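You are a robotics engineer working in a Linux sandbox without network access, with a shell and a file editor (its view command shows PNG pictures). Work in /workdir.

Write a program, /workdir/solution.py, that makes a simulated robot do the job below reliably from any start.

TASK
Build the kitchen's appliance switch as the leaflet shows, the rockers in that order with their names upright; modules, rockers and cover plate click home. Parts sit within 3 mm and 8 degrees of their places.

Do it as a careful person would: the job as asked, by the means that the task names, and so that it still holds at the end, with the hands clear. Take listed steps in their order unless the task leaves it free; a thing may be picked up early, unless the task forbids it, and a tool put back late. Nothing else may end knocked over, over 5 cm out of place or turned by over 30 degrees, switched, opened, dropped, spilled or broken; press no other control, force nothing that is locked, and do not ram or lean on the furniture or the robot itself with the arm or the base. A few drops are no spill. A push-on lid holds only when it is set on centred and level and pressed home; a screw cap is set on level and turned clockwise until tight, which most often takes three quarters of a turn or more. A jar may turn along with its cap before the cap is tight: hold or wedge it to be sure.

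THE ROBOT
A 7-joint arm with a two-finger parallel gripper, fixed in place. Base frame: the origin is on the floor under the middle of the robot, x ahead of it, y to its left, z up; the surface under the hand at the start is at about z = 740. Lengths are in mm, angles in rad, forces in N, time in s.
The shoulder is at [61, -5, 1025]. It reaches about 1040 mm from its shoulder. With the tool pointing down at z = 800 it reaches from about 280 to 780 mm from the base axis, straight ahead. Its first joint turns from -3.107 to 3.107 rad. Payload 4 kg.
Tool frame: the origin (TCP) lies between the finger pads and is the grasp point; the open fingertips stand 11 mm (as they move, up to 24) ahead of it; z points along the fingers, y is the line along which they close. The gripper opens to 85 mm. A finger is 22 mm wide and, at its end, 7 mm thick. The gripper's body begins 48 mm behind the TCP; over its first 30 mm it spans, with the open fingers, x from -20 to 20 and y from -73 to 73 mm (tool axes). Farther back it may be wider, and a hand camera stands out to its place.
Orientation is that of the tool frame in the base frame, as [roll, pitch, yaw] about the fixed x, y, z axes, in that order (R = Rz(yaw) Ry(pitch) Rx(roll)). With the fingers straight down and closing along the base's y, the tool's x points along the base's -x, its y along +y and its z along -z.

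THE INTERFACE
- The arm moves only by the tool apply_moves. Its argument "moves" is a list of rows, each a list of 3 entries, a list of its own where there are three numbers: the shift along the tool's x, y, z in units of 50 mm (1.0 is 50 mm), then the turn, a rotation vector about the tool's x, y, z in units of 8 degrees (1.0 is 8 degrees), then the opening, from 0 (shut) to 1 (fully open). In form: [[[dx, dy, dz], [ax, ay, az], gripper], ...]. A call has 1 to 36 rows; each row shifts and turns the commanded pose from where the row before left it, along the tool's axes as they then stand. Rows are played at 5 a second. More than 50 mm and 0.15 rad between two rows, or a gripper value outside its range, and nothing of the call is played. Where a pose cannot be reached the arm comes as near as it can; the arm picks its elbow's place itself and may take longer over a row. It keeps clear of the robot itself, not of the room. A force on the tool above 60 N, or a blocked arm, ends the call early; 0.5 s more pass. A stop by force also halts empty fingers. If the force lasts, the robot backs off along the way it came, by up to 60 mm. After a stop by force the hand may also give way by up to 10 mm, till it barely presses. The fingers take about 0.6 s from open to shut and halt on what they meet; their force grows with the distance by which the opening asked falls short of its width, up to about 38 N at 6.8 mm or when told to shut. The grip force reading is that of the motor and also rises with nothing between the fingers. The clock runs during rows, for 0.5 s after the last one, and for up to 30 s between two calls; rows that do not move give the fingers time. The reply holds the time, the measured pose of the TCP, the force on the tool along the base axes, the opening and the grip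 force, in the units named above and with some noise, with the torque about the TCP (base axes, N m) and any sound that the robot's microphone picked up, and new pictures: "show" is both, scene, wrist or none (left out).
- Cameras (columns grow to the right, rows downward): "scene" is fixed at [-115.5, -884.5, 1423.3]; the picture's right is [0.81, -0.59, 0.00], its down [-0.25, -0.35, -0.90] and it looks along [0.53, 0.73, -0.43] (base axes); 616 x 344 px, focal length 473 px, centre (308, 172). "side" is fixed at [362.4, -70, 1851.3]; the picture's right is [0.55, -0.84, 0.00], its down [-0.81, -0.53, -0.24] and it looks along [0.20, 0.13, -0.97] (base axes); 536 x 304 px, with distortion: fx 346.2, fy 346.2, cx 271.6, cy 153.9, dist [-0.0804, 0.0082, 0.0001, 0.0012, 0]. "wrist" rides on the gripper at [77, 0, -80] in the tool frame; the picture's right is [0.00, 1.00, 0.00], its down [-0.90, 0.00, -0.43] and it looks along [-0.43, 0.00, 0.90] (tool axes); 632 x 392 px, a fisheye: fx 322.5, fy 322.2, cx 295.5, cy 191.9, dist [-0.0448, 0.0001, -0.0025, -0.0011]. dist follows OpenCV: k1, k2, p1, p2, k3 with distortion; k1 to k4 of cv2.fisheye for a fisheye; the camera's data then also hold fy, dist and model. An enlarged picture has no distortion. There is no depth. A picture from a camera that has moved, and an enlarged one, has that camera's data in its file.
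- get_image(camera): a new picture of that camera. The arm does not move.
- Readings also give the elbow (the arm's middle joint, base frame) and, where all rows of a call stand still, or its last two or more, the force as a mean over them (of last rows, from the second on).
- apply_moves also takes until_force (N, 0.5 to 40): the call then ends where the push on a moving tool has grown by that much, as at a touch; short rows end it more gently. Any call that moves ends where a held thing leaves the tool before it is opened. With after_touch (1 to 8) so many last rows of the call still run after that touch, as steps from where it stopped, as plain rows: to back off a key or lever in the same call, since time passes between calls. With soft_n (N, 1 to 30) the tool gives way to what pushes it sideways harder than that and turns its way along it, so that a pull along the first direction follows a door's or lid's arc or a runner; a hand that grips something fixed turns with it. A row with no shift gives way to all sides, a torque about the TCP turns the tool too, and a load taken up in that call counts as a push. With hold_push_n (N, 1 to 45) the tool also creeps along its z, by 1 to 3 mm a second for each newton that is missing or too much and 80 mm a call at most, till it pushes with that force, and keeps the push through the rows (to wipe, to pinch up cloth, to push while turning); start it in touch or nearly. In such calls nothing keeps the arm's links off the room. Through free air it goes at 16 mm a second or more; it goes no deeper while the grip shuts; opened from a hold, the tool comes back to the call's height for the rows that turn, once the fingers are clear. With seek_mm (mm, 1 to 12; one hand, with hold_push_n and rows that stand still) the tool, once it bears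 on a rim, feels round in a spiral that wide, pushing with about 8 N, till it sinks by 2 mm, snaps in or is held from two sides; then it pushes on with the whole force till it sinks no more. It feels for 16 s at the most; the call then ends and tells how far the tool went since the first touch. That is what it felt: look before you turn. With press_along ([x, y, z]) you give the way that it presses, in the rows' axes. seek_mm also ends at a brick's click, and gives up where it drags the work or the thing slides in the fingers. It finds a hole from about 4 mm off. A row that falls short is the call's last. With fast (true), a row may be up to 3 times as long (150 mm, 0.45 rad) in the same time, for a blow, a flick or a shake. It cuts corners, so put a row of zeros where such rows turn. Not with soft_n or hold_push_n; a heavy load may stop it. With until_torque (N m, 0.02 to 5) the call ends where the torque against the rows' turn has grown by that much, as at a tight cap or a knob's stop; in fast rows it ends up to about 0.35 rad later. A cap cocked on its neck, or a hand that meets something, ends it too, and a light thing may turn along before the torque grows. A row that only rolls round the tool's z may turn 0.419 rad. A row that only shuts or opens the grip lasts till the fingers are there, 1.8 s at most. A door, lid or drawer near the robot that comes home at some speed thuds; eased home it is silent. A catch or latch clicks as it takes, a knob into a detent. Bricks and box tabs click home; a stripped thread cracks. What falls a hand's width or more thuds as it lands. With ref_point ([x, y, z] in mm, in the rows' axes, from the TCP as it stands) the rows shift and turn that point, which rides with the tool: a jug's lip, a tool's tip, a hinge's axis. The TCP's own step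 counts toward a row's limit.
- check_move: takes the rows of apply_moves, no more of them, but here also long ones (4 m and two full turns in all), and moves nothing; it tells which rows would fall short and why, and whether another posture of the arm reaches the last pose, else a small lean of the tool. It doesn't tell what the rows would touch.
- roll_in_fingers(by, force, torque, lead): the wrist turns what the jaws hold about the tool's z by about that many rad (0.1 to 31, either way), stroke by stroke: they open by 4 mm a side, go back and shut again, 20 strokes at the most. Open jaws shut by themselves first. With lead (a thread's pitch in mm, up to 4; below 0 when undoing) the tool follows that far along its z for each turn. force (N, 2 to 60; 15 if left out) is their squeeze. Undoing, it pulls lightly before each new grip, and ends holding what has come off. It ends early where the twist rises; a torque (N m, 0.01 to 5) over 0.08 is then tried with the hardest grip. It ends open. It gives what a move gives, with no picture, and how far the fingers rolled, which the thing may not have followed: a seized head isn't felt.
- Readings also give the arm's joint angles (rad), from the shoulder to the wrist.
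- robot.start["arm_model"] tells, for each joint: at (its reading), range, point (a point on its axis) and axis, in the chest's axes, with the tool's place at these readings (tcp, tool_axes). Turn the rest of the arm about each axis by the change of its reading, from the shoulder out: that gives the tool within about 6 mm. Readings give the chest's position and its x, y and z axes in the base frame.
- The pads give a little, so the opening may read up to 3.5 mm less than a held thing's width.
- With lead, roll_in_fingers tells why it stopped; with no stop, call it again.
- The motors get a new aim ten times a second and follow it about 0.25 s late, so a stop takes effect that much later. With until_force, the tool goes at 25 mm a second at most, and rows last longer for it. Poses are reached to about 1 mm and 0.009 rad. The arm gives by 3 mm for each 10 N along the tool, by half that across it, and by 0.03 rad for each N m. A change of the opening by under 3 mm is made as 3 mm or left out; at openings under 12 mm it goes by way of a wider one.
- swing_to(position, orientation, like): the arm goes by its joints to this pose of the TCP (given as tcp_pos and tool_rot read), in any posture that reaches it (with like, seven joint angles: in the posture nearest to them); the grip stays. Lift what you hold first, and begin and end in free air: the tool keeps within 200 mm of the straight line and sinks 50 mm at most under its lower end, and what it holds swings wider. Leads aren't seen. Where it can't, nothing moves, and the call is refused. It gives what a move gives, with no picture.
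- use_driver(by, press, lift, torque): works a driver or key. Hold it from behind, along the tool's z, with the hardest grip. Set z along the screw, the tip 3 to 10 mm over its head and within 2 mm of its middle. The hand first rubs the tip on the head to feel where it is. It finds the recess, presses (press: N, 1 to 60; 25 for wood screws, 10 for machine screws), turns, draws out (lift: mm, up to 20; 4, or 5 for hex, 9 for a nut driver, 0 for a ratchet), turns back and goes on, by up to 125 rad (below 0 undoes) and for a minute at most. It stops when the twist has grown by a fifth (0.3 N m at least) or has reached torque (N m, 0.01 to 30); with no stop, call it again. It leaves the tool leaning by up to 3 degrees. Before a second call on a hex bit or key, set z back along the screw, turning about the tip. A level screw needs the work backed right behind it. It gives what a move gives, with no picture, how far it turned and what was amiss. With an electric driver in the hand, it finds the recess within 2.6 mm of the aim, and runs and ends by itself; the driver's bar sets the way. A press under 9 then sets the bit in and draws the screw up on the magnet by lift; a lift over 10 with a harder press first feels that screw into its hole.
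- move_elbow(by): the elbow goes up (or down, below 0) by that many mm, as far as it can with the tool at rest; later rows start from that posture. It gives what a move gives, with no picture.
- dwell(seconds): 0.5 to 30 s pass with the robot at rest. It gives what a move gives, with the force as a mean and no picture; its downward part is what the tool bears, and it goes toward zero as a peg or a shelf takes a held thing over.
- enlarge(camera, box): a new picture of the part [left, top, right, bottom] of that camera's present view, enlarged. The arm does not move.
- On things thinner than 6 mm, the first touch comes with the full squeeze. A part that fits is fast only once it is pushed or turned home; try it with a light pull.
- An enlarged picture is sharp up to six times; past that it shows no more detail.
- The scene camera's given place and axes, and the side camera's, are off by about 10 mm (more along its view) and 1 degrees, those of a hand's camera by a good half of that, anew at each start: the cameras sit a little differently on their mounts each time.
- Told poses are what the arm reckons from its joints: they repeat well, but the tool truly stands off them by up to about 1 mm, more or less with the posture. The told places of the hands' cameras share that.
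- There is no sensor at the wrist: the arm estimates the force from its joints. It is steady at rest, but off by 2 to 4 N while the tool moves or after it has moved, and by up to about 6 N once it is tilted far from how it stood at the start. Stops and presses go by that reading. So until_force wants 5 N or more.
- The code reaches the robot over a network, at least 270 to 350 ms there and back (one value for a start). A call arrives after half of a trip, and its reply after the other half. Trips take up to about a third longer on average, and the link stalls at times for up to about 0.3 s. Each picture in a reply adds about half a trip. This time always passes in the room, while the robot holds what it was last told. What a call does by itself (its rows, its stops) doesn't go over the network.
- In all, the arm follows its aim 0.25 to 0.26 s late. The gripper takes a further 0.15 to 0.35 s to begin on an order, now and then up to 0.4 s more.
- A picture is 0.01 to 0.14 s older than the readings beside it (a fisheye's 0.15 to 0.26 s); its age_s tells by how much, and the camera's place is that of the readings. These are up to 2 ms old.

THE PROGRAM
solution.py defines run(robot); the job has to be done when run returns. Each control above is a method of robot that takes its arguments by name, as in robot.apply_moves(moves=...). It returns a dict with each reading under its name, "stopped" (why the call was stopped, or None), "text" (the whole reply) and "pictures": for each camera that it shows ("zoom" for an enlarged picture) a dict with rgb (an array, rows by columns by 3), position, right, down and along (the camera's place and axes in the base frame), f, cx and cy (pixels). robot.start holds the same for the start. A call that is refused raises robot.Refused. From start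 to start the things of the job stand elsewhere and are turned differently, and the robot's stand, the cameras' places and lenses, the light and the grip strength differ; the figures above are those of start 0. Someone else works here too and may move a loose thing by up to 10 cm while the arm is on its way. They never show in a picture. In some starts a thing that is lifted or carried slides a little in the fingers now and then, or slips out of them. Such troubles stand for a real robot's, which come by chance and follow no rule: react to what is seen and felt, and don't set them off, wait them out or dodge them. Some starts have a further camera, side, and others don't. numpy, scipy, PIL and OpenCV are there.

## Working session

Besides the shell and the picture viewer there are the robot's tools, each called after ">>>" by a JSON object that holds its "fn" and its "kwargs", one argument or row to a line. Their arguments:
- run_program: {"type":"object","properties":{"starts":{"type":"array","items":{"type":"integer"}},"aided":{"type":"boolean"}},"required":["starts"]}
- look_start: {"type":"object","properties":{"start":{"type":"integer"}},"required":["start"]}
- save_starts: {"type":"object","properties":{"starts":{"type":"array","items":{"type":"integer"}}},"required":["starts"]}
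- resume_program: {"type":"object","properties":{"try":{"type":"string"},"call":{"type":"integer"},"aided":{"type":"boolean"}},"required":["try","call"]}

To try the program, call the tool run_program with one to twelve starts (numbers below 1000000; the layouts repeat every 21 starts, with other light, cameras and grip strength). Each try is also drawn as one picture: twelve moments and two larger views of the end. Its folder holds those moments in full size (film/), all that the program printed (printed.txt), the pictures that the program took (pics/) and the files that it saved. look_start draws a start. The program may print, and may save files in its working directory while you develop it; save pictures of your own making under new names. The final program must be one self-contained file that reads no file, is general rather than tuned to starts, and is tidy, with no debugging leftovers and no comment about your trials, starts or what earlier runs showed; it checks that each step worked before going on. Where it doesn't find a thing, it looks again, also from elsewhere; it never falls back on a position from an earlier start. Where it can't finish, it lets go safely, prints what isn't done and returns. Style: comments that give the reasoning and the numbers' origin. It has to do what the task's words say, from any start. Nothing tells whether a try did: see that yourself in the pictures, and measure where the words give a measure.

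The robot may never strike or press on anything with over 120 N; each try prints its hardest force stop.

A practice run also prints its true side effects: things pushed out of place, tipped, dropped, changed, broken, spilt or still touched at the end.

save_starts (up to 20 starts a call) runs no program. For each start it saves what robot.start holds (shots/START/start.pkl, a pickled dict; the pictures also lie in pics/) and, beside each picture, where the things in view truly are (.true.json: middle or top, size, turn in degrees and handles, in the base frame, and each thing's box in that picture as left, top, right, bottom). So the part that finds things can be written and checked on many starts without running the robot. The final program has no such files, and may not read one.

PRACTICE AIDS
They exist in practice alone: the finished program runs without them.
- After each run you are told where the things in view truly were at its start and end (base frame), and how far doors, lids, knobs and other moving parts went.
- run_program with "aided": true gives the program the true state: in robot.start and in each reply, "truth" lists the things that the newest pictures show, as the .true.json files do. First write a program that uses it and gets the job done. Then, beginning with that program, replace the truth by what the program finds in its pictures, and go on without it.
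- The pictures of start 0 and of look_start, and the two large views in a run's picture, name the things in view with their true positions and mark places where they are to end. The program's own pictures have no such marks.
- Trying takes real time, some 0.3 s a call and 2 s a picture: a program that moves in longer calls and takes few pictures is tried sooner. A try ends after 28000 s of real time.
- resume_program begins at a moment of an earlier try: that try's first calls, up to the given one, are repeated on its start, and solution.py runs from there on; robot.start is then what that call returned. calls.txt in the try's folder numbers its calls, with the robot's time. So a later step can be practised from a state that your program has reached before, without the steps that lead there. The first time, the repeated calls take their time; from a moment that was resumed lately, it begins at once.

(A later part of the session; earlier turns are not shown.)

>>> {"fn": "run_program", "kwargs": {
  "starts": [0,1,2,3,4,5,6,7,8,9,10,11],
  "aided": true
}}

```text
start 0: the program ran to its end; ended at 12 s after 4 calls; force stops 0; side effects: none; picture: runs/006_start0/film.png
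truly, at the start (base frame, mm): grid frame middle [480.0, 233.0, 744.0], turned -173.0 degrees; switch module middle [573.0, 418.0, 752.0], turned -108.0 degrees; switch module middle [878.0, 377.0, 752.0], turned -47.0 degrees; switch module middle [653.0, 314.0, 752.0], turned -33.0 degrees; switch module middle [748.0, 223.0, 752.0], turned -82.0 degrees; switch module middle [714.0, 570.0, 752.0], turned -51.0 degrees; red hob rocker middle [598.0, -104.0, 746.0], turned 101.0 degrees; orange oven rocker middle [555.0, 52.0, 746.0], turned 160.0 degrees; blue fridge rocker middle [681.0, -341.0, 746.0], turned -13.0 degrees; green washer rocker middle [480.0, 13.0, 746.0], turned 112.0 degrees; yellow hood rocker middle [795.0, 103.0, 746.0], turned -156.0 degrees; steel cover plate middle [623.0, -169.0, 750.0], turned 2.0 degrees
truly, at the end (base frame, mm): grid frame middle [480.0, 233.0, 744.0], turned -173.0 degrees; switch module middle [573.0, 418.0, 752.0], turned -108.0 degrees; switch module middle [878.0, 377.0, 752.0], turned -47.0 degrees; switch module middle [653.0, 314.0, 752.0], turned -33.0 degrees; switch module middle [748.0, 223.0, 752.0], turned -82.0 degrees; switch module middle [714.0, 570.0, 752.0], turned -51.0 degrees; red hob rocker middle [598.0, -104.0, 746.0], turned 101.0 degrees; orange oven rocker middle [555.0, 52.0, 746.0], turned 160.0 degrees; blue fridge rocker middle [681.0, -341.0, 746.0], turned -13.0 degrees; green washer rocker middle [480.0, 13.0, 746.0], turned 112.0 degrees; yellow hood rocker middle [795.0, 103.0, 746.0], turned -156.0 degrees; steel cover plate middle [623.0, -169.0, 750.0], turned 2.0 degrees
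[ 3.89124659e+02  5.91566380e-01  1.10830000e+03  3.38486657e-04
 -2.26622772e-04  2.55161893e+00] 2.431
4.5 [-0.408 -0.119  0.086  0.002 -0.     0.002] [0.466, 0.098, -0.368, 1.599, 0.061, 0.857, -0.049] None
7.8 [ 0.052  0.8    0.638  0.003 -0.001 -0.002] [0.005, 0.084, 0.016, 1.607, -0.012, 0.857, 0.017] None
11.7 [-1.440e-01  1.027e+00  1.109e+00  1.000e-03  2.000e-03  1.000e-03] [-0.442, 0.079, 0.403, 1.621, -0.068, 0.853, 0.063] None

start 1: the program ran to its end; ended at 12 s after 3 calls; force stops 0; side effects: none; picture: runs/006_start1/film.png
truly, at the start (base frame, mm): grid frame middle [819.0, -1.0, 744.0], turned -94.0 degrees; switch module middle [460.0, 76.0, 752.0], turned 40.0 degrees; switch module middle [544.0, -92.0, 752.0], turned -123.0 degrees; switch module middle [486.0, 318.0, 752.0], turned 81.0 degrees; switch module middle [558.0, -11.0, 752.0], turned -29.0 degrees; switch module middle [481.0, 158.0, 752.0], turned 36.0 degrees; red hob rocker middle [523.0, 419.0, 746.0], turned -10.0 degrees; orange oven rocker middle [468.0, 528.0, 746.0], turned -34.0 degrees; blue fridge rocker middle [742.0, 286.0, 746.0], turned -155.0 degrees; green washer rocker middle [285.0, 548.0, 746.0], turned -25.0 degrees; yellow hood rocker middle [475.0, 599.0, 746.0], turned 86.0 degrees; steel cover plate middle [697.0, 525.0, 750.0], turned -80.0 degrees; appliance switch leaflet middle [308.0, 251.0, 873.0], turned 91.0 degrees
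truly, at the end (base frame, mm): grid frame middle [819.0, -1.0, 744.0], turned -94.0 degrees; switch module middle [460.0, 76.0, 752.0], turned 40.0 degrees; switch module middle [544.0, -92.0, 752.0], turned -123.0 degrees; switch module middle [486.0, 318.0, 752.0], turned 81.0 degrees; switch module middle [558.0, -11.0, 752.0], turned -29.0 degrees; switch module middle [481.0, 158.0, 752.0], turned 36.0 degrees; red hob rocker middle [523.0, 419.0, 746.0], turned -10.0 degrees; orange oven rocker middle [468.0, 528.0, 746.0], turned -34.0 degrees; blue fridge rocker middle [742.0, 286.0, 746.0], turned -155.0 degrees; green washer rocker middle [285.0, 548.0, 746.0], turned -25.0 degrees; yellow hood rocker middle [475.0, 599.0, 746.0], turned 86.0 degrees; steel cover plate middle [697.0, 525.0, 750.0], turned -80.0 degrees
[ 4.19757182e+02  8.88466829e-01  1.05120000e+03 -3.74461022e-04
  4.59366107e-04  2.25471848e+00] 2.26
4.7 [ 0.191  0.892 -0.353  0.006 -0.001 -0.001] [0.983, 0.079, 0.213, 1.611, -0.047, 0.862, 0.047] None
8.1 [-0.418  1.024  0.442  0.007 -0.     0.   ] [0.571, 0.08, 0.644, 1.628, -0.115, 0.859, 0.108] None
11.2 [-2.950e-01  9.720e-01  1.489e+00  1.000e-03 -1.000e-03  3.000e-03] [0.106, 0.106, 1.035, 1.634, -0.194, 0.869, 0.176] None

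start 2: the program ran to its end; ended at 12 s after 3 calls; force stops 0; side effects: none; picture: runs/006_start2/film.png
truly, at the start (base frame, mm): grid frame middle [95.0, -584.0, 744.0], turned 40.0 degrees; switch module middle [557.0, -602.0, 752.0], turned 28.0 degrees; switch module middle [416.0, -641.0, 752.0], turned 24.0 degrees; switch module middle [355.0, -576.0, 752.0], turned 40.0 degrees; switch module middle [535.0, -695.0, 752.0], turned 126.0 degrees; switch module middle [373.0, -510.0, 752.0], turned 21.0 degrees; red hob rocker middle [634.0, -137.0, 746.0], turned 173.0 degrees; orange oven rocker middle [457.0, -355.0, 746.0], turned -37.0 degrees; blue fridge rocker middle [613.0, -277.0, 746.0], turned 112.0 degrees; green washer rocker middle [696.0, -31.0, 746.0], turned 132.0 degrees; yellow hood rocker middle [646.0, -333.0, 746.0], turned 152.0 degrees; steel cover plate middle [753.0, -450.0, 750.0], turned 129.0 degrees; appliance switch leaflet middle [309.0, -294.0, 873.0], turned 48.0 degrees
truly, at the end (base frame, mm): grid frame middle [95.0, -584.0, 744.0], turned 40.0 degrees; switch module middle [557.0, -602.0, 752.0], turned 28.0 degrees; switch module middle [416.0, -641.0, 752.0], turned 24.0 degrees; switch module middle [355.0, -576.0, 752.0], turned 40.0 degrees; switch module middle [535.0, -695.0, 752.0], turned 126.0 degrees; switch module middle [373.0, -510.0, 752.0], turned 21.0 degrees; red hob rocker middle [634.0, -137.0, 746.0], turned 173.0 degrees; orange oven rocker middle [457.0, -355.0, 746.0], turned -37.0 degrees; blue fridge rocker middle [613.0, -277.0, 746.0], turned 112.0 degrees; green washer rocker middle [696.0, -31.0, 746.0], turned 132.0 degrees; yellow hood rocker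 middle [646.0, -333.0, 746.0], turned 152.0 degrees; steel cover plate middle [753.0, -450.0, 750.0], turned 129.0 degrees
[ 4.97503516e+02 -7.41163939e-01  1.06610000e+03  2.52452705e-03
 -4.04110428e-04 -2.40201978e+00] -2.299
4.7 [ 0.275  0.6   -0.297  0.004 -0.001 -0.001] [-0.822, 0.084, -0.014, 1.604, -0.01, 0.86, 0.016] None
8.0 [-2.820e-01 -1.312e+00  7.750e-01 -1.000e-03 -2.000e-03 -3.000e-03] [-0.321, 0.099, -0.36, 1.599, 0.068, 0.859, -0.052] None
11.2 [-0.514 -1.101  2.307 -0.006 -0.    -0.   ] [0.141, 0.14, -0.764, 1.592, 0.188, 0.862, -0.154] None

start 3: the program ran to its end; ended at 11 s after 3 calls; force stops 0; side effects: none; picture: runs/006_start3/film.png
truly, at the start (base frame, mm): grid frame middle [465.0, 97.0, 744.0], turned -97.0 degrees; switch module middle [750.0, 482.0, 752.0], turned 137.0 degrees; switch module middle [694.0, 213.0, 752.0], turned -152.0 degrees; switch module middle [779.0, 147.0, 752.0], turned 166.0 degrees; switch module middle [607.0, 266.0, 752.0], turned 18.0 degrees; switch module middle [748.0, 14.0, 752.0], turned -157.0 degrees; red hob rocker middle [781.0, -204.0, 746.0], turned 124.0 degrees; orange oven rocker middle [693.0, -330.0, 746.0], turned -106.0 degrees; blue fridge rocker middle [732.0, -114.0, 746.0], turned -88.0 degrees; green washer rocker middle [636.0, -180.0, 746.0], turned 115.0 degrees; yellow hood rocker middle [498.0, -95.0, 746.0], turned 49.0 degrees; steel cover plate middle [476.0, -210.0, 750.0], turned -5.0 degrees
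truly, at the end (base frame, mm): grid frame middle [465.0, 97.0, 744.0], turned -97.0 degrees; switch module middle [750.0, 482.0, 752.0], turned 137.0 degrees; switch module middle [694.0, 213.0, 752.0], turned -152.0 degrees; switch module middle [779.0, 147.0, 752.0], turned 166.0 degrees; switch module middle [607.0, 266.0, 752.0], turned 18.0 degrees; switch module middle [748.0, 14.0, 752.0], turned -157.0 degrees; red hob rocker middle [781.0, -204.0, 746.0], turned 124.0 degrees; orange oven rocker middle [693.0, -330.0, 746.0], turned -106.0 degrees; blue fridge rocker middle [732.0, -114.0, 746.0], turned -88.0 degrees; green washer rocker middle [636.0, -180.0, 746.0], turned 115.0 degrees; yellow hood rocker middle [498.0, -95.0, 746.0], turned 49.0 degrees; steel cover plate middle [476.0, -210.0, 750.0], turned -5.0 degrees
[ 4.63006647e+02  7.56242714e-01  1.05500000e+03 -2.54413154e-04
 -1.13424517e-03  2.38594289e+00] 2.388
4.7 [-0.125 -0.058 -0.446 -0.002  0.002  0.001] [0.993, 0.077, 0.215, 1.616, -0.03, 0.857, 0.026] None
7.9 [-0.636  0.988 -0.309  0.001 -0.     0.004] [0.597, 0.079, 0.665, 1.627, -0.103, 0.86, 0.091] None
11.1 [ 1.740e-01  1.023e+00  1.170e-01  4.000e-03 -1.000e-03  2.000e-03] [0.115, 0.106, 1.045, 1.63, -0.197, 0.874, 0.182] None

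start 4: the program ran to its end; ended at 12 s after 3 calls; force stops 0; side effects: none; picture: runs/006_start4/film.png
truly, at the start (base frame, mm): grid frame middle [536.0, 223.0, 744.0], turned 12.0 degrees; switch module middle [746.0, 156.0, 752.0], turned 172.0 degrees; switch module middle [518.0, 320.0, 752.0], turned 11.0 degrees; switch module middle [506.0, 488.0, 752.0], turned 103.0 degrees; switch module middle [731.0, 351.0, 752.0], turned 74.0 degrees; switch module middle [619.0, 406.0, 752.0], turned 130.0 degrees; red hob rocker middle [759.0, 82.0, 746.0], turned -88.0 degrees; orange oven rocker middle [670.0, -110.0, 746.0], turned -139.0 degrees; blue fridge rocker middle [863.0, -296.0, 746.0], turned 86.0 degrees; green washer rocker middle [791.0, -152.0, 746.0], turned -52.0 degrees; yellow hood rocker middle [751.0, -5.0, 746.0], turned -153.0 degrees; steel cover plate middle [440.0, 58.0, 750.0], turned 18.0 degrees
truly, at the end (base frame, mm): grid frame middle [536.0, 223.0, 744.0], turned 12.0 degrees; switch module middle [746.0, 156.0, 752.0], turned 172.0 degrees; switch module middle [518.0, 320.0, 752.0], turned 11.0 degrees; switch module middle [506.0, 488.0, 752.0], turned 103.0 degrees; switch module middle [731.0, 351.0, 752.0], turned 74.0 degrees; switch module middle [619.0, 406.0, 752.0], turned 130.0 degrees; red hob rocker middle [759.0, 82.0, 746.0], turned -88.0 degrees; orange oven rocker middle [670.0, -110.0, 746.0], turned -139.0 degrees; blue fridge rocker middle [863.0, -296.0, 746.0], turned 86.0 degrees; green washer rocker middle [791.0, -152.0, 746.0], turned -52.0 degrees; yellow hood rocker middle [751.0, -5.0, 746.0], turned -153.0 degrees; steel cover plate middle [440.0, 58.0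, 750.0], turned 18.0 degrees
[ 4.85616831e+02 -2.94569233e-01  1.01820000e+03 -5.67056260e-04
 -1.72294735e-04 -2.84661607e+00] -2.552
4.9 [ 0.039  0.889 -0.698  0.    -0.    -0.002] [-0.356, 0.077, 0.496, 1.62, -0.077, 0.862, 0.073] None
8.2 [ 0.222 -0.712  0.029  0.001 -0.001  0.004] [0.082, 0.082, 0.094, 1.607, -0.017, 0.86, 0.01] None
11.4 [ 0.428 -0.394  0.892  0.001  0.002  0.003] [0.525, 0.096, -0.304, 1.602, 0.051, 0.853, -0.044] None

start 5: the program ran to its end; ended at 12 s after 3 calls; force stops 0; side effects: none; picture: runs/006_start5/film.png
truly, at the start (base frame, mm): grid frame middle [502.0, 234.0, 744.0], turned -137.0 degrees; switch module middle [516.0, 359.0, 752.0], turned 90.0 degrees; switch module middle [451.0, 78.0, 752.0], turned -121.0 degrees; switch module middle [822.0, 353.0, 752.0], turned -26.0 degrees; switch module middle [735.0, 127.0, 752.0], turned 45.0 degrees; switch module middle [684.0, 384.0, 752.0], turned -88.0 degrees; red hob rocker middle [679.0, -83.0, 746.0], turned -149.0 degrees; orange oven rocker middle [688.0, -160.0, 746.0], turned -87.0 degrees; blue fridge rocker middle [712.0, -286.0, 746.0], turned 152.0 degrees; green washer rocker middle [705.0, 44.0, 746.0], turned 148.0 degrees; yellow hood rocker middle [592.0, -158.0, 746.0], turned -180.0 degrees; steel cover plate middle [413.0, -106.0, 750.0], turned 99.0 degrees
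truly, at the end (base frame, mm): grid frame middle [502.0, 234.0, 744.0], turned -137.0 degrees; switch module middle [516.0, 359.0, 752.0], turned 90.0 degrees; switch module middle [451.0, 78.0, 752.0], turned -121.0 degrees; switch module middle [822.0, 353.0, 752.0], turned -26.0 degrees; switch module middle [735.0, 127.0, 752.0], turned 45.0 degrees; switch module middle [684.0, 384.0, 752.0], turned -88.0 degrees; red hob rocker middle [679.0, -83.0, 746.0], turned -149.0 degrees; orange oven rocker middle [688.0, -160.0, 746.0], turned -87.0 degrees; blue fridge rocker middle [712.0, -286.0, 746.0], turned 152.0 degrees; green washer rocker middle [705.0, 44.0, 746.0], turned 148.0 degrees; yellow hood rocker middle [592.0, -158.0, 746.0], turned -180.0 degrees; steel cover plate middle [413.0, -106.0, 750.0], turned 99.0 degrees
[ 4.57186521e+02  4.76779159e-01  1.05350000e+03  3.61994295e-04
 -1.86791939e-04  2.66522084e+00] 2.473
4.8 [-0.251  0.221 -0.772  0.    -0.     0.002] [0.51, 0.094, -0.318, 1.6, 0.051, 0.859, -0.04] None
8.2 [-2.820e-01  1.488e+00  7.750e-01 -1.000e-03 -0.000e+00  3.000e-03] [0.047, 0.082, 0.063, 1.609, -0.016, 0.857, 0.016] None
11.6 [-1.580e-01  1.092e+00  7.380e-01  7.000e-03 -1.000e-03 -2.000e-03] [-0.408, 0.079, 0.445, 1.62, -0.082, 0.859, 0.08] None

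start 6: the program ran to its end; ended at 12 s after 3 calls; force stops 0; side effects: none; picture: runs/006_start6/film.png
truly, at the start (base frame, mm): grid frame middle [485.0, 187.0, 744.0], turned 177.0 degrees; switch module middle [627.0, 425.0, 752.0], turned 172.0 degrees; switch module middle [943.0, 410.0, 752.0], turned 90.0 degrees; switch module middle [746.0, 226.0, 752.0], turned 163.0 degrees; switch module middle [562.0, 463.0, 752.0], turned 3.0 degrees; switch module middle [659.0, 362.0, 752.0], turned 85.0 degrees; red hob rocker middle [767.0, 97.0, 746.0], turned -92.0 degrees; orange oven rocker middle [490.0, 104.0, 746.0], turned 161.0 degrees; blue fridge rocker middle [945.0, -190.0, 746.0], turned 164.0 degrees; green washer rocker middle [767.0, -165.0, 746.0], turned -164.0 degrees; yellow hood rocker middle [733.0, -39.0, 746.0], turned -30.0 degrees; steel cover plate middle [603.0, -257.0, 750.0], turned -94.0 degrees
truly, at the end (base frame, mm): grid frame middle [485.0, 187.0, 744.0], turned 177.0 degrees; switch module middle [627.0, 425.0, 752.0], turned 172.0 degrees; switch module middle [943.0, 410.0, 752.0], turned 90.0 degrees; switch module middle [746.0, 226.0, 752.0], turned 163.0 degrees; switch module middle [562.0, 463.0, 752.0], turned 3.0 degrees; switch module middle [659.0, 362.0, 752.0], turned 85.0 degrees; red hob rocker middle [767.0, 97.0, 746.0], turned -92.0 degrees; orange oven rocker middle [490.0, 104.0, 746.0], turned 161.0 degrees; blue fridge rocker middle [945.0, -190.0, 746.0], turned 164.0 degrees; green washer rocker middle [767.0, -165.0, 746.0], turned -164.0 degrees; yellow hood rocker middle [733.0, -39.0, 746.0], turned -30.0 degrees; steel cover plate middle [603.0, -257.0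, 750.0], turned -94.0 degrees
[4.13467242e+02 7.35802900e-01 1.07920000e+03 9.04149482e-04
 1.87982752e-03 2.40519769e+00] 2.368
4.7 [-0.248 -0.275 -0.891  0.002 -0.     0.002] [0.812, 0.08, 0.017, 1.607, -0.009, 0.86, 0.007] None
8.0 [ 0.112  0.588 -0.166  0.001 -0.    -0.002] [0.325, 0.077, 0.363, 1.618, -0.059, 0.859, 0.056] None
11.3 [-0.396  0.387  0.819  0.002  0.001 -0.001] [-0.084, 0.087, 0.805, 1.63, -0.134, 0.862, 0.126] None

start 7: the program ran to its end; ended at 12 s after 3 calls; force stops 0; side effects: none; picture: runs/006_start7/film.png
truly, at the start (base frame, mm): grid frame middle [609.0, 347.0, 744.0], turned 162.0 degrees; switch module middle [422.0, 497.0, 752.0], turned -180.0 degrees; switch module middle [699.0, 201.0, 752.0], turned 104.0 degrees; switch module middle [802.0, 468.0, 752.0], turned 121.0 degrees; switch module middle [602.0, 498.0, 752.0], turned -170.0 degrees; switch module middle [689.0, 108.0, 752.0], turned -140.0 degrees; red hob rocker middle [618.0, -105.0, 746.0], turned 73.0 degrees; orange oven rocker middle [695.0, -350.0, 746.0], turned 7.0 degrees; blue fridge rocker middle [639.0, -55.0, 746.0], turned -75.0 degrees; green washer rocker middle [613.0, -295.0, 746.0], turned 20.0 degrees; yellow hood rocker middle [503.0, -255.0, 746.0], turned 31.0 degrees; steel cover plate middle [424.0, -77.0, 750.0], turned -117.0 degrees
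truly, at the end (base frame, mm): grid frame middle [609.0, 347.0, 744.0], turned 162.0 degrees; switch module middle [422.0, 497.0, 752.0], turned -180.0 degrees; switch module middle [699.0, 201.0, 752.0], turned 104.0 degrees; switch module middle [802.0, 468.0, 752.0], turned 121.0 degrees; switch module middle [602.0, 498.0, 752.0], turned -170.0 degrees; switch module middle [689.0, 108.0, 752.0], turned -140.0 degrees; red hob rocker middle [618.0, -105.0, 746.0], turned 73.0 degrees; orange oven rocker middle [695.0, -350.0, 746.0], turned 7.0 degrees; blue fridge rocker middle [639.0, -55.0, 746.0], turned -75.0 degrees; green washer rocker middle [613.0, -295.0, 746.0], turned 20.0 degrees; yellow hood rocker middle [503.0, -255.0, 746.0], turned 31.0 degrees; steel cover plate middle [424.0, -77.0, 750.0], turned -117.0 degrees
[ 4.12550549e+02 -2.46302599e-01  1.06990000e+03  5.74997040e-04
  1.43585102e-04 -2.89688271e+00] -2.752
4.9 [-0.193 -0.67   0.111 -0.003  0.001 -0.001] [-0.384, 0.077, 0.457, 1.621, -0.065, 0.859, 0.058] None
8.3 [ 0.104 -0.812  1.276 -0.004 -0.002 -0.002] [0.056, 0.084, 0.061, 1.609, -0.003, 0.857, 0.005] None
11.8 [ 1.130e-01 -2.440e-01  2.368e+00 -5.000e-03 -0.000e+00  1.000e-03] [0.506, 0.099, -0.332, 1.602, 0.072, 0.852, -0.059] None

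start 8: the program ran to its end; ended at 12 s after 3 calls; force stops 0; side effects: none; picture: runs/006_start8/film.png
truly, at the start (base frame, mm): grid frame middle [499.0, -534.0, 744.0], turned 161.0 degrees; switch module middle [503.0, -211.0, 752.0], turned -43.0 degrees; switch module middle [709.0, -293.0, 752.0], turned 161.0 degrees; switch module middle [639.0, -320.0, 752.0], turned 81.0 degrees; switch module middle [637.0, -391.0, 752.0], turned -84.0 degrees; switch module middle [541.0, -318.0, 752.0], turned 97.0 degrees; red hob rocker middle [472.0, 107.0, 746.0], turned 172.0 degrees; orange oven rocker middle [638.0, 26.0, 746.0], turned -169.0 degrees; blue fridge rocker middle [502.0, -23.0, 746.0], turned -56.0 degrees; green washer rocker middle [702.0, 219.0, 746.0], turned 61.0 degrees; yellow hood rocker middle [709.0, -46.0, 746.0], turned 141.0 degrees; steel cover plate middle [776.0, 92.0, 750.0], turned -47.0 degrees; appliance switch leaflet middle [316.0, -130.0, 873.0], turned 90.0 degrees
truly, at the end (base frame, mm): grid frame middle [499.0, -534.0, 744.0], turned 161.0 degrees; switch module middle [503.0, -211.0, 752.0], turned -43.0 degrees; switch module middle [709.0, -293.0, 752.0], turned 161.0 degrees; switch module middle [639.0, -320.0, 752.0], turned 81.0 degrees; switch module middle [637.0, -391.0, 752.0], turned -84.0 degrees; switch module middle [541.0, -318.0, 752.0], turned 97.0 degrees; red hob rocker middle [472.0, 107.0, 746.0], turned 172.0 degrees; orange oven rocker middle [638.0, 26.0, 746.0], turned -169.0 degrees; blue fridge rocker middle [502.0, -23.0, 746.0], turned -56.0 degrees; green washer rocker middle [702.0, 219.0, 746.0], turned 61.0 degrees; yellow hood rocker middle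 [709.0, -46.0, 746.0], turned 141.0 degrees; steel cover plate middle [776.0, 92.0, 750.0], turned -47.0 degrees
[ 4.09155741e+02 -1.06398744e+00  1.06700000e+03  1.55165991e-03
 -1.32600241e-03 -2.07701297e+00] -2.072
4.7 [ 0.23  -0.01  -0.327 -0.004  0.001  0.001] [-1.037, 0.093, -0.264, 1.6, 0.052, 0.859, -0.042] None
7.9 [ 0.468 -0.376  0.557 -0.006 -0.    -0.002] [-0.579, 0.126, -0.661, 1.59, 0.147, 0.862, -0.113] None
11.3 [ 5.890e-01 -2.210e-01  1.362e+00  1.000e-03 -0.000e+00  1.000e-03] [-0.059, 0.188, -1.026, 1.583, 0.288, 0.88, -0.229] None

start 9: the program ran to its end; ended at 12 s after 3 calls; force stops 0; side effects: none; picture: runs/006_start9/film.png
truly, at the start (base frame, mm): grid frame middle [431.0, 471.0, 744.0], turned 36.0 degrees; switch module middle [706.0, 594.0, 752.0], turned 108.0 degrees; switch module middle [599.0, 402.0, 752.0], turned 75.0 degrees; switch module middle [658.0, 292.0, 752.0], turned -25.0 degrees; switch module middle [332.0, 211.0, 752.0], turned -76.0 degrees; switch module middle [606.0, 503.0, 752.0], turned -101.0 degrees; red hob rocker middle [706.0, -10.0, 746.0], turned 155.0 degrees; orange oven rocker middle [558.0, -92.0, 746.0], turned 140.0 degrees; blue fridge rocker middle [690.0, -207.0, 746.0], turned -106.0 degrees; green washer rocker middle [467.0, 63.0, 746.0], turned -29.0 degrees; yellow hood rocker middle [732.0, 141.0, 746.0], turned -149.0 degrees; steel cover plate middle [628.0, -233.0, 750.0], turned 90.0 degrees
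truly, at the end (base frame, mm): grid frame middle [431.0, 471.0, 744.0], turned 36.0 degrees; switch module middle [706.0, 594.0, 752.0], turned 108.0 degrees; switch module middle [599.0, 402.0, 752.0], turned 75.0 degrees; switch module middle [658.0, 292.0, 752.0], turned -25.0 degrees; switch module middle [332.0, 211.0, 752.0], turned -76.0 degrees; switch module middle [606.0, 503.0, 752.0], turned -101.0 degrees; red hob rocker middle [706.0, -10.0, 746.0], turned 155.0 degrees; orange oven rocker middle [558.0, -92.0, 746.0], turned 140.0 degrees; blue fridge rocker middle [690.0, -207.0, 746.0], turned -106.0 degrees; green washer rocker middle [467.0, 63.0, 746.0], turned -29.0 degrees; yellow hood rocker middle [732.0, 141.0, 746.0], turned -149.0 degrees; steel cover plate middle [628.0, -233.0, 750.0], turned 90.0 degrees
[ 4.00737640e+02 -1.78083115e-01  1.04620000e+03  5.83323528e-04
  1.04747024e-04 -2.96391689e+00] -2.824
4.9 [ 0.273  0.459 -0.298  0.001 -0.003  0.001] [-0.353, 0.079, 0.499, 1.618, -0.08, 0.866, 0.073] None
8.1 [-0.503 -0.712  0.746 -0.001 -0.003 -0.002] [0.086, 0.082, 0.096, 1.609, -0.016, 0.86, 0.016] None
11.5 [-0.082 -0.681  1.151 -0.002 -0.003  0.003] [0.531, 0.098, -0.3, 1.597, 0.058, 0.86, -0.049] None

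start 10: the program ran to its end; ended at 12 s after 3 calls; force stops 0; side effects: none; picture: runs/006_start10/film.png
truly, at the start (base frame, mm): grid frame middle [488.0, 97.0, 744.0], turned 26.0 degrees; switch module middle [681.0, 150.0, 752.0], turned 12.0 degrees; switch module middle [753.0, 189.0, 752.0], turned -72.0 degrees; switch module middle [682.0, 271.0, 752.0], turned 114.0 degrees; switch module middle [812.0, 323.0, 752.0], turned 48.0 degrees; switch module middle [770.0, 92.0, 752.0], turned -66.0 degrees; red hob rocker middle [616.0, -189.0, 746.0], turned -137.0 degrees; orange oven rocker middle [724.0, -205.0, 746.0], turned -105.0 degrees; blue fridge rocker middle [739.0, -131.0, 746.0], turned 153.0 degrees; green washer rocker middle [488.0, -65.0, 746.0], turned -56.0 degrees; yellow hood rocker middle [370.0, -168.0, 746.0], turned 141.0 degrees; steel cover plate middle [786.0, -382.0, 750.0], turned -171.0 degrees
truly, at the end (base frame, mm): grid frame middle [488.0, 97.0, 744.0], turned 26.0 degrees; switch module middle [681.0, 150.0, 752.0], turned 12.0 degrees; switch module middle [753.0, 189.0, 752.0], turned -72.0 degrees; switch module middle [682.0, 271.0, 752.0], turned 114.0 degrees; switch module middle [812.0, 323.0, 752.0], turned 48.0 degrees; switch module middle [770.0, 92.0, 752.0], turned -66.0 degrees; red hob rocker middle [616.0, -189.0, 746.0], turned -137.0 degrees; orange oven rocker middle [724.0, -205.0, 746.0], turned -105.0 degrees; blue fridge rocker middle [739.0, -131.0, 746.0], turned 153.0 degrees; green washer rocker middle [488.0, -65.0, 746.0], turned -56.0 degrees; yellow hood rocker middle [370.0, -168.0, 746.0], turned 141.0 degrees; steel cover plate middle [786.0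, -382.0, 750.0], turned -171.0 degrees
[ 4.01785989e+02 -3.05350736e-01  1.04340000e+03 -5.65521408e-04
 -1.77267634e-04 -2.83783457e+00] -2.683
4.7 [ 0.863  0.092  0.462  0.002 -0.003 -0.002] [-0.374, 0.082, 0.48, 1.614, -0.082, 0.866, 0.077] None
8.1 [ 0.162 -0.612  0.833 -0.002  0.002  0.002] [0.072, 0.08, 0.08, 1.613, -0.012, 0.853, 0.009] None
11.3 [ 0.197 -0.681  0.736  0.002 -0.003  0.002] [0.515, 0.099, -0.316, 1.595, 0.052, 0.862, -0.044] None

start 11: the program ran to its end; ended at 11 s after 3 calls; force stops 0; side effects: none; picture: runs/006_start11/film.png
truly, at the start (base frame, mm): grid frame middle [484.0, 512.0, 744.0], turned -104.0 degrees; switch module middle [524.0, 349.0, 752.0], turned -48.0 degrees; switch module middle [472.0, 115.0, 752.0], turned 79.0 degrees; switch module middle [539.0, 188.0, 752.0], turned 1.0 degrees; switch module middle [700.0, 453.0, 752.0], turned 128.0 degrees; switch module middle [751.0, 560.0, 752.0], turned 159.0 degrees; red hob rocker middle [701.0, -89.0, 746.0], turned 88.0 degrees; orange oven rocker middle [415.0, -30.0, 746.0], turned 118.0 degrees; blue fridge rocker middle [790.0, -257.0, 746.0], turned -155.0 degrees; green washer rocker middle [534.0, 71.0, 746.0], turned -20.0 degrees; yellow hood rocker middle [639.0, -83.0, 746.0], turned 171.0 degrees; steel cover plate middle [585.0, -266.0, 750.0], turned 9.0 degrees
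truly, at the end (base frame, mm): grid frame middle [484.0, 512.0, 744.0], turned -104.0 degrees; switch module middle [524.0, 349.0, 752.0], turned -48.0 degrees; switch module middle [472.0, 115.0, 752.0], turned 79.0 degrees; switch module middle [539.0, 188.0, 752.0], turned 1.0 degrees; switch module middle [700.0, 453.0, 752.0], turned 128.0 degrees; switch module middle [751.0, 560.0, 752.0], turned 159.0 degrees; red hob rocker middle [701.0, -89.0, 746.0], turned 88.0 degrees; orange oven rocker middle [415.0, -30.0, 746.0], turned 118.0 degrees; blue fridge rocker middle [790.0, -257.0, 746.0], turned -155.0 degrees; green washer rocker middle [534.0, 71.0, 746.0], turned -20.0 degrees; yellow hood rocker middle [639.0, -83.0, 746.0], turned 171.0 degrees; steel cover plate middle [585.0, -266.0, 750.0], turned 9.0 degrees
[ 4.04997893e+02 -4.41865919e-01  1.07050000e+03  5.35582072e-04
  2.53752086e-04 -2.69913408e+00] -2.574
4.7 [-0.013  0.533 -0.25  -0.001  0.002  0.003] [-0.461, 0.075, 0.377, 1.621, -0.058, 0.857, 0.049] None
7.9 [-0.363 -0.712  0.359  0.003  0.001 -0.002] [-0.016, 0.082, -0.012, 1.609, -0.003, 0.855, 0.005] None
11.2 [-0.652 -0.472  1.611 -0.004  0.002 -0.002] [0.447, 0.101, -0.398, 1.604, 0.082, 0.85, -0.065] None
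```

```bash
cd /workdir; ls runs; cat runs/*_start1/printed.txt runs/*_start4/printed.txt
```

```text
003_start0
004_start0
005_start0
006_start0
006_start1
006_start10
006_start11
006_start2
006_start3
006_start4
006_start5
006_start6
006_start7
006_start8
006_start9
[ 4.19757182e+02  8.88466829e-01  1.05120000e+03 -3.74461022e-04
  4.59366107e-04  2.25471848e+00] 2.26
4.7 [ 0.191  0.892 -0.353  0.006 -0.001 -0.001] [0.983, 0.079, 0.213, 1.611, -0.047, 0.862, 0.047] None
8.1 [-0.418  1.024  0.442  0.007 -0.     0.   ] [0.571, 0.08, 0.644, 1.628, -0.115, 0.859, 0.108] None
11.2 [-2.950e-01  9.720e-01  1.489e+00  1.000e-03 -1.000e-03  3.000e-03] [0.106, 0.106, 1.035, 1.634, -0.194, 0.869, 0.176] None
[ 4.85616831e+02 -2.94569233e-01  1.01820000e+03 -5.67056260e-04
 -1.72294735e-04 -2.84661607e+00] -2.552
4.9 [ 0.039  0.889 -0.698  0.    -0.    -0.002] [-0.356, 0.077, 0.496, 1.62, -0.077, 0.862, 0.073] None
8.2 [ 0.222 -0.712  0.029  0.001 -0.001  0.004] [0.082, 0.082, 0.094, 1.607, -0.017, 0.86, 0.01] None
11.4 [ 0.428 -0.394  0.892  0.001  0.002  0.003] [0.525, 0.096, -0.304, 1.602, 0.051, 0.853, -0.044] None
```

```bash
cd /workdir; ls; ls dev dev/src runs; cat dev/src/10_base.py
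```

```text
dev
pics
runs
shots
solution.py
start0
dev:
a.png
b.png
dims.pkl
dims.py
dims2.py
exp0.py
exp1.py
ikstudy.py
meas.py
mont.py
ov.py
ov_scene_0.png
ov_scene_12.png
ov_side_0.png
ov_side_12.png
ov_wrist_0.png
ov_wrist_12.png
pads.py
src
sweep_exp.py

dev/src:
10_base.py
40_arm.py

runs:
003_start0
004_start0
005_start0
006_start0
006_start1
006_start10
006_start11
006_start2
006_start3
006_start4
006_start5
006_start6
006_start7
006_start8
006_start9
"""Build the five-gang appliance switch that the leaflet shows.

The hand camera finds every part by fitting its known outline to enlarged
pictures. A part that lies on its side, or too far out for a hand that points
straight down, is first set upright on a free spot. Each part is then taken
from above, measured again in the fingers over its seat, set in and pressed
until it snaps. Lengths are in mm, angles in rad, forces in N; a pose is a
4 x 4 matrix in the robot's base frame unless its name says otherwise.
"""
import itertools

import cv2
import numpy as np
from scipy import ndimage
from scipy.optimize import linear_sum_assignment
from scipy.spatial import ConvexHull
from scipy.spatial.transform import Rotation

DEG = np.pi / 180
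X, Y, Z = np.eye(3)


class Trouble(Exception):
    """A step did not work; the caller may look again and try otherwise."""


# ---------------------------------------------------------------- geometry

def pose(rotation=np.eye(3), position=(0, 0, 0)):
    matrix = np.eye(4)
    matrix[:3, :3], matrix[:3, 3] = rotation, position
    return matrix


def shift(*position):
    return pose(position=np.ravel(position))


def turn(vector):
    return pose(Rotation.from_rotvec(vector).as_matrix())


def nudge(step):
    """The pose of a six-vector: a shift, then a rotation vector."""
    return shift(step[:3]) @ turn(step[3:])


def inverse(matrix):
    return pose(matrix[:3, :3].T, -matrix[:3, :3].T @ matrix[:3, 3])


def carry(matrix, points):
    return np.asarray(points) @ matrix[:3, :3].T + matrix[:3, 3]


def difference(a, b):
    """The six-vector that leads from pose a to pose b, in a's axes."""
    step = inverse(a) @ b
    return np.r_[step[:3, 3], Rotation.from_matrix(step[:3, :3]).as_rotvec()]


def length(vectors):
    return np.linalg.norm(vectors, axis=-1)


def unit(vectors):
    return vectors / np.maximum(length(vectors), 1e-9)[..., None]


def wrap(angle):
    return (angle + np.pi) % (2 * np.pi) - np.pi


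def heading(vector):
    return np.arctan2(vector[1], vector[0])


def swing(a, b):
    """The shortest rotation vector that takes unit vector a to unit vector b."""
    axis = np.cross(a, b)
    if length(axis) < 1e-9 and a @ b < 0:
        return np.pi * unit(np.cross(a, a[[1, 2, 0]] + [0.1, 0, 0]))
    return unit(axis) * np.arctan2(length(axis), a @ b)


def ring(half_x, half_y, z, x=0.0, y=0.0):
    """The corners of a level rectangle."""
    return np.array([[x + i * half_x, y + j * half_y, z]
                     for i, j in ((-1, -1), (1, -1), (1, 1), (-1, 1))], float)


def block(x0, x1, y0, y1, z0, z1):
    return np.array(list(itertools.product((x0, x1), (y0, y1), (z0, z1))), float)


class Block:
    """An obstacle: the bounding box of some corners, at a pose."""

    def __init__(self, place, corners):
        low, high = corners.min(0), corners.max(0)
        self.back = inverse(place @ shift((low + high) / 2))
        self.half = (high - low) / 2

    def distance(self, points):
        excess = np.abs(carry(self.back, points)) - self.half
        return length(np.maximum(excess, 0)) + np.minimum(excess.max(-1), 0)
```

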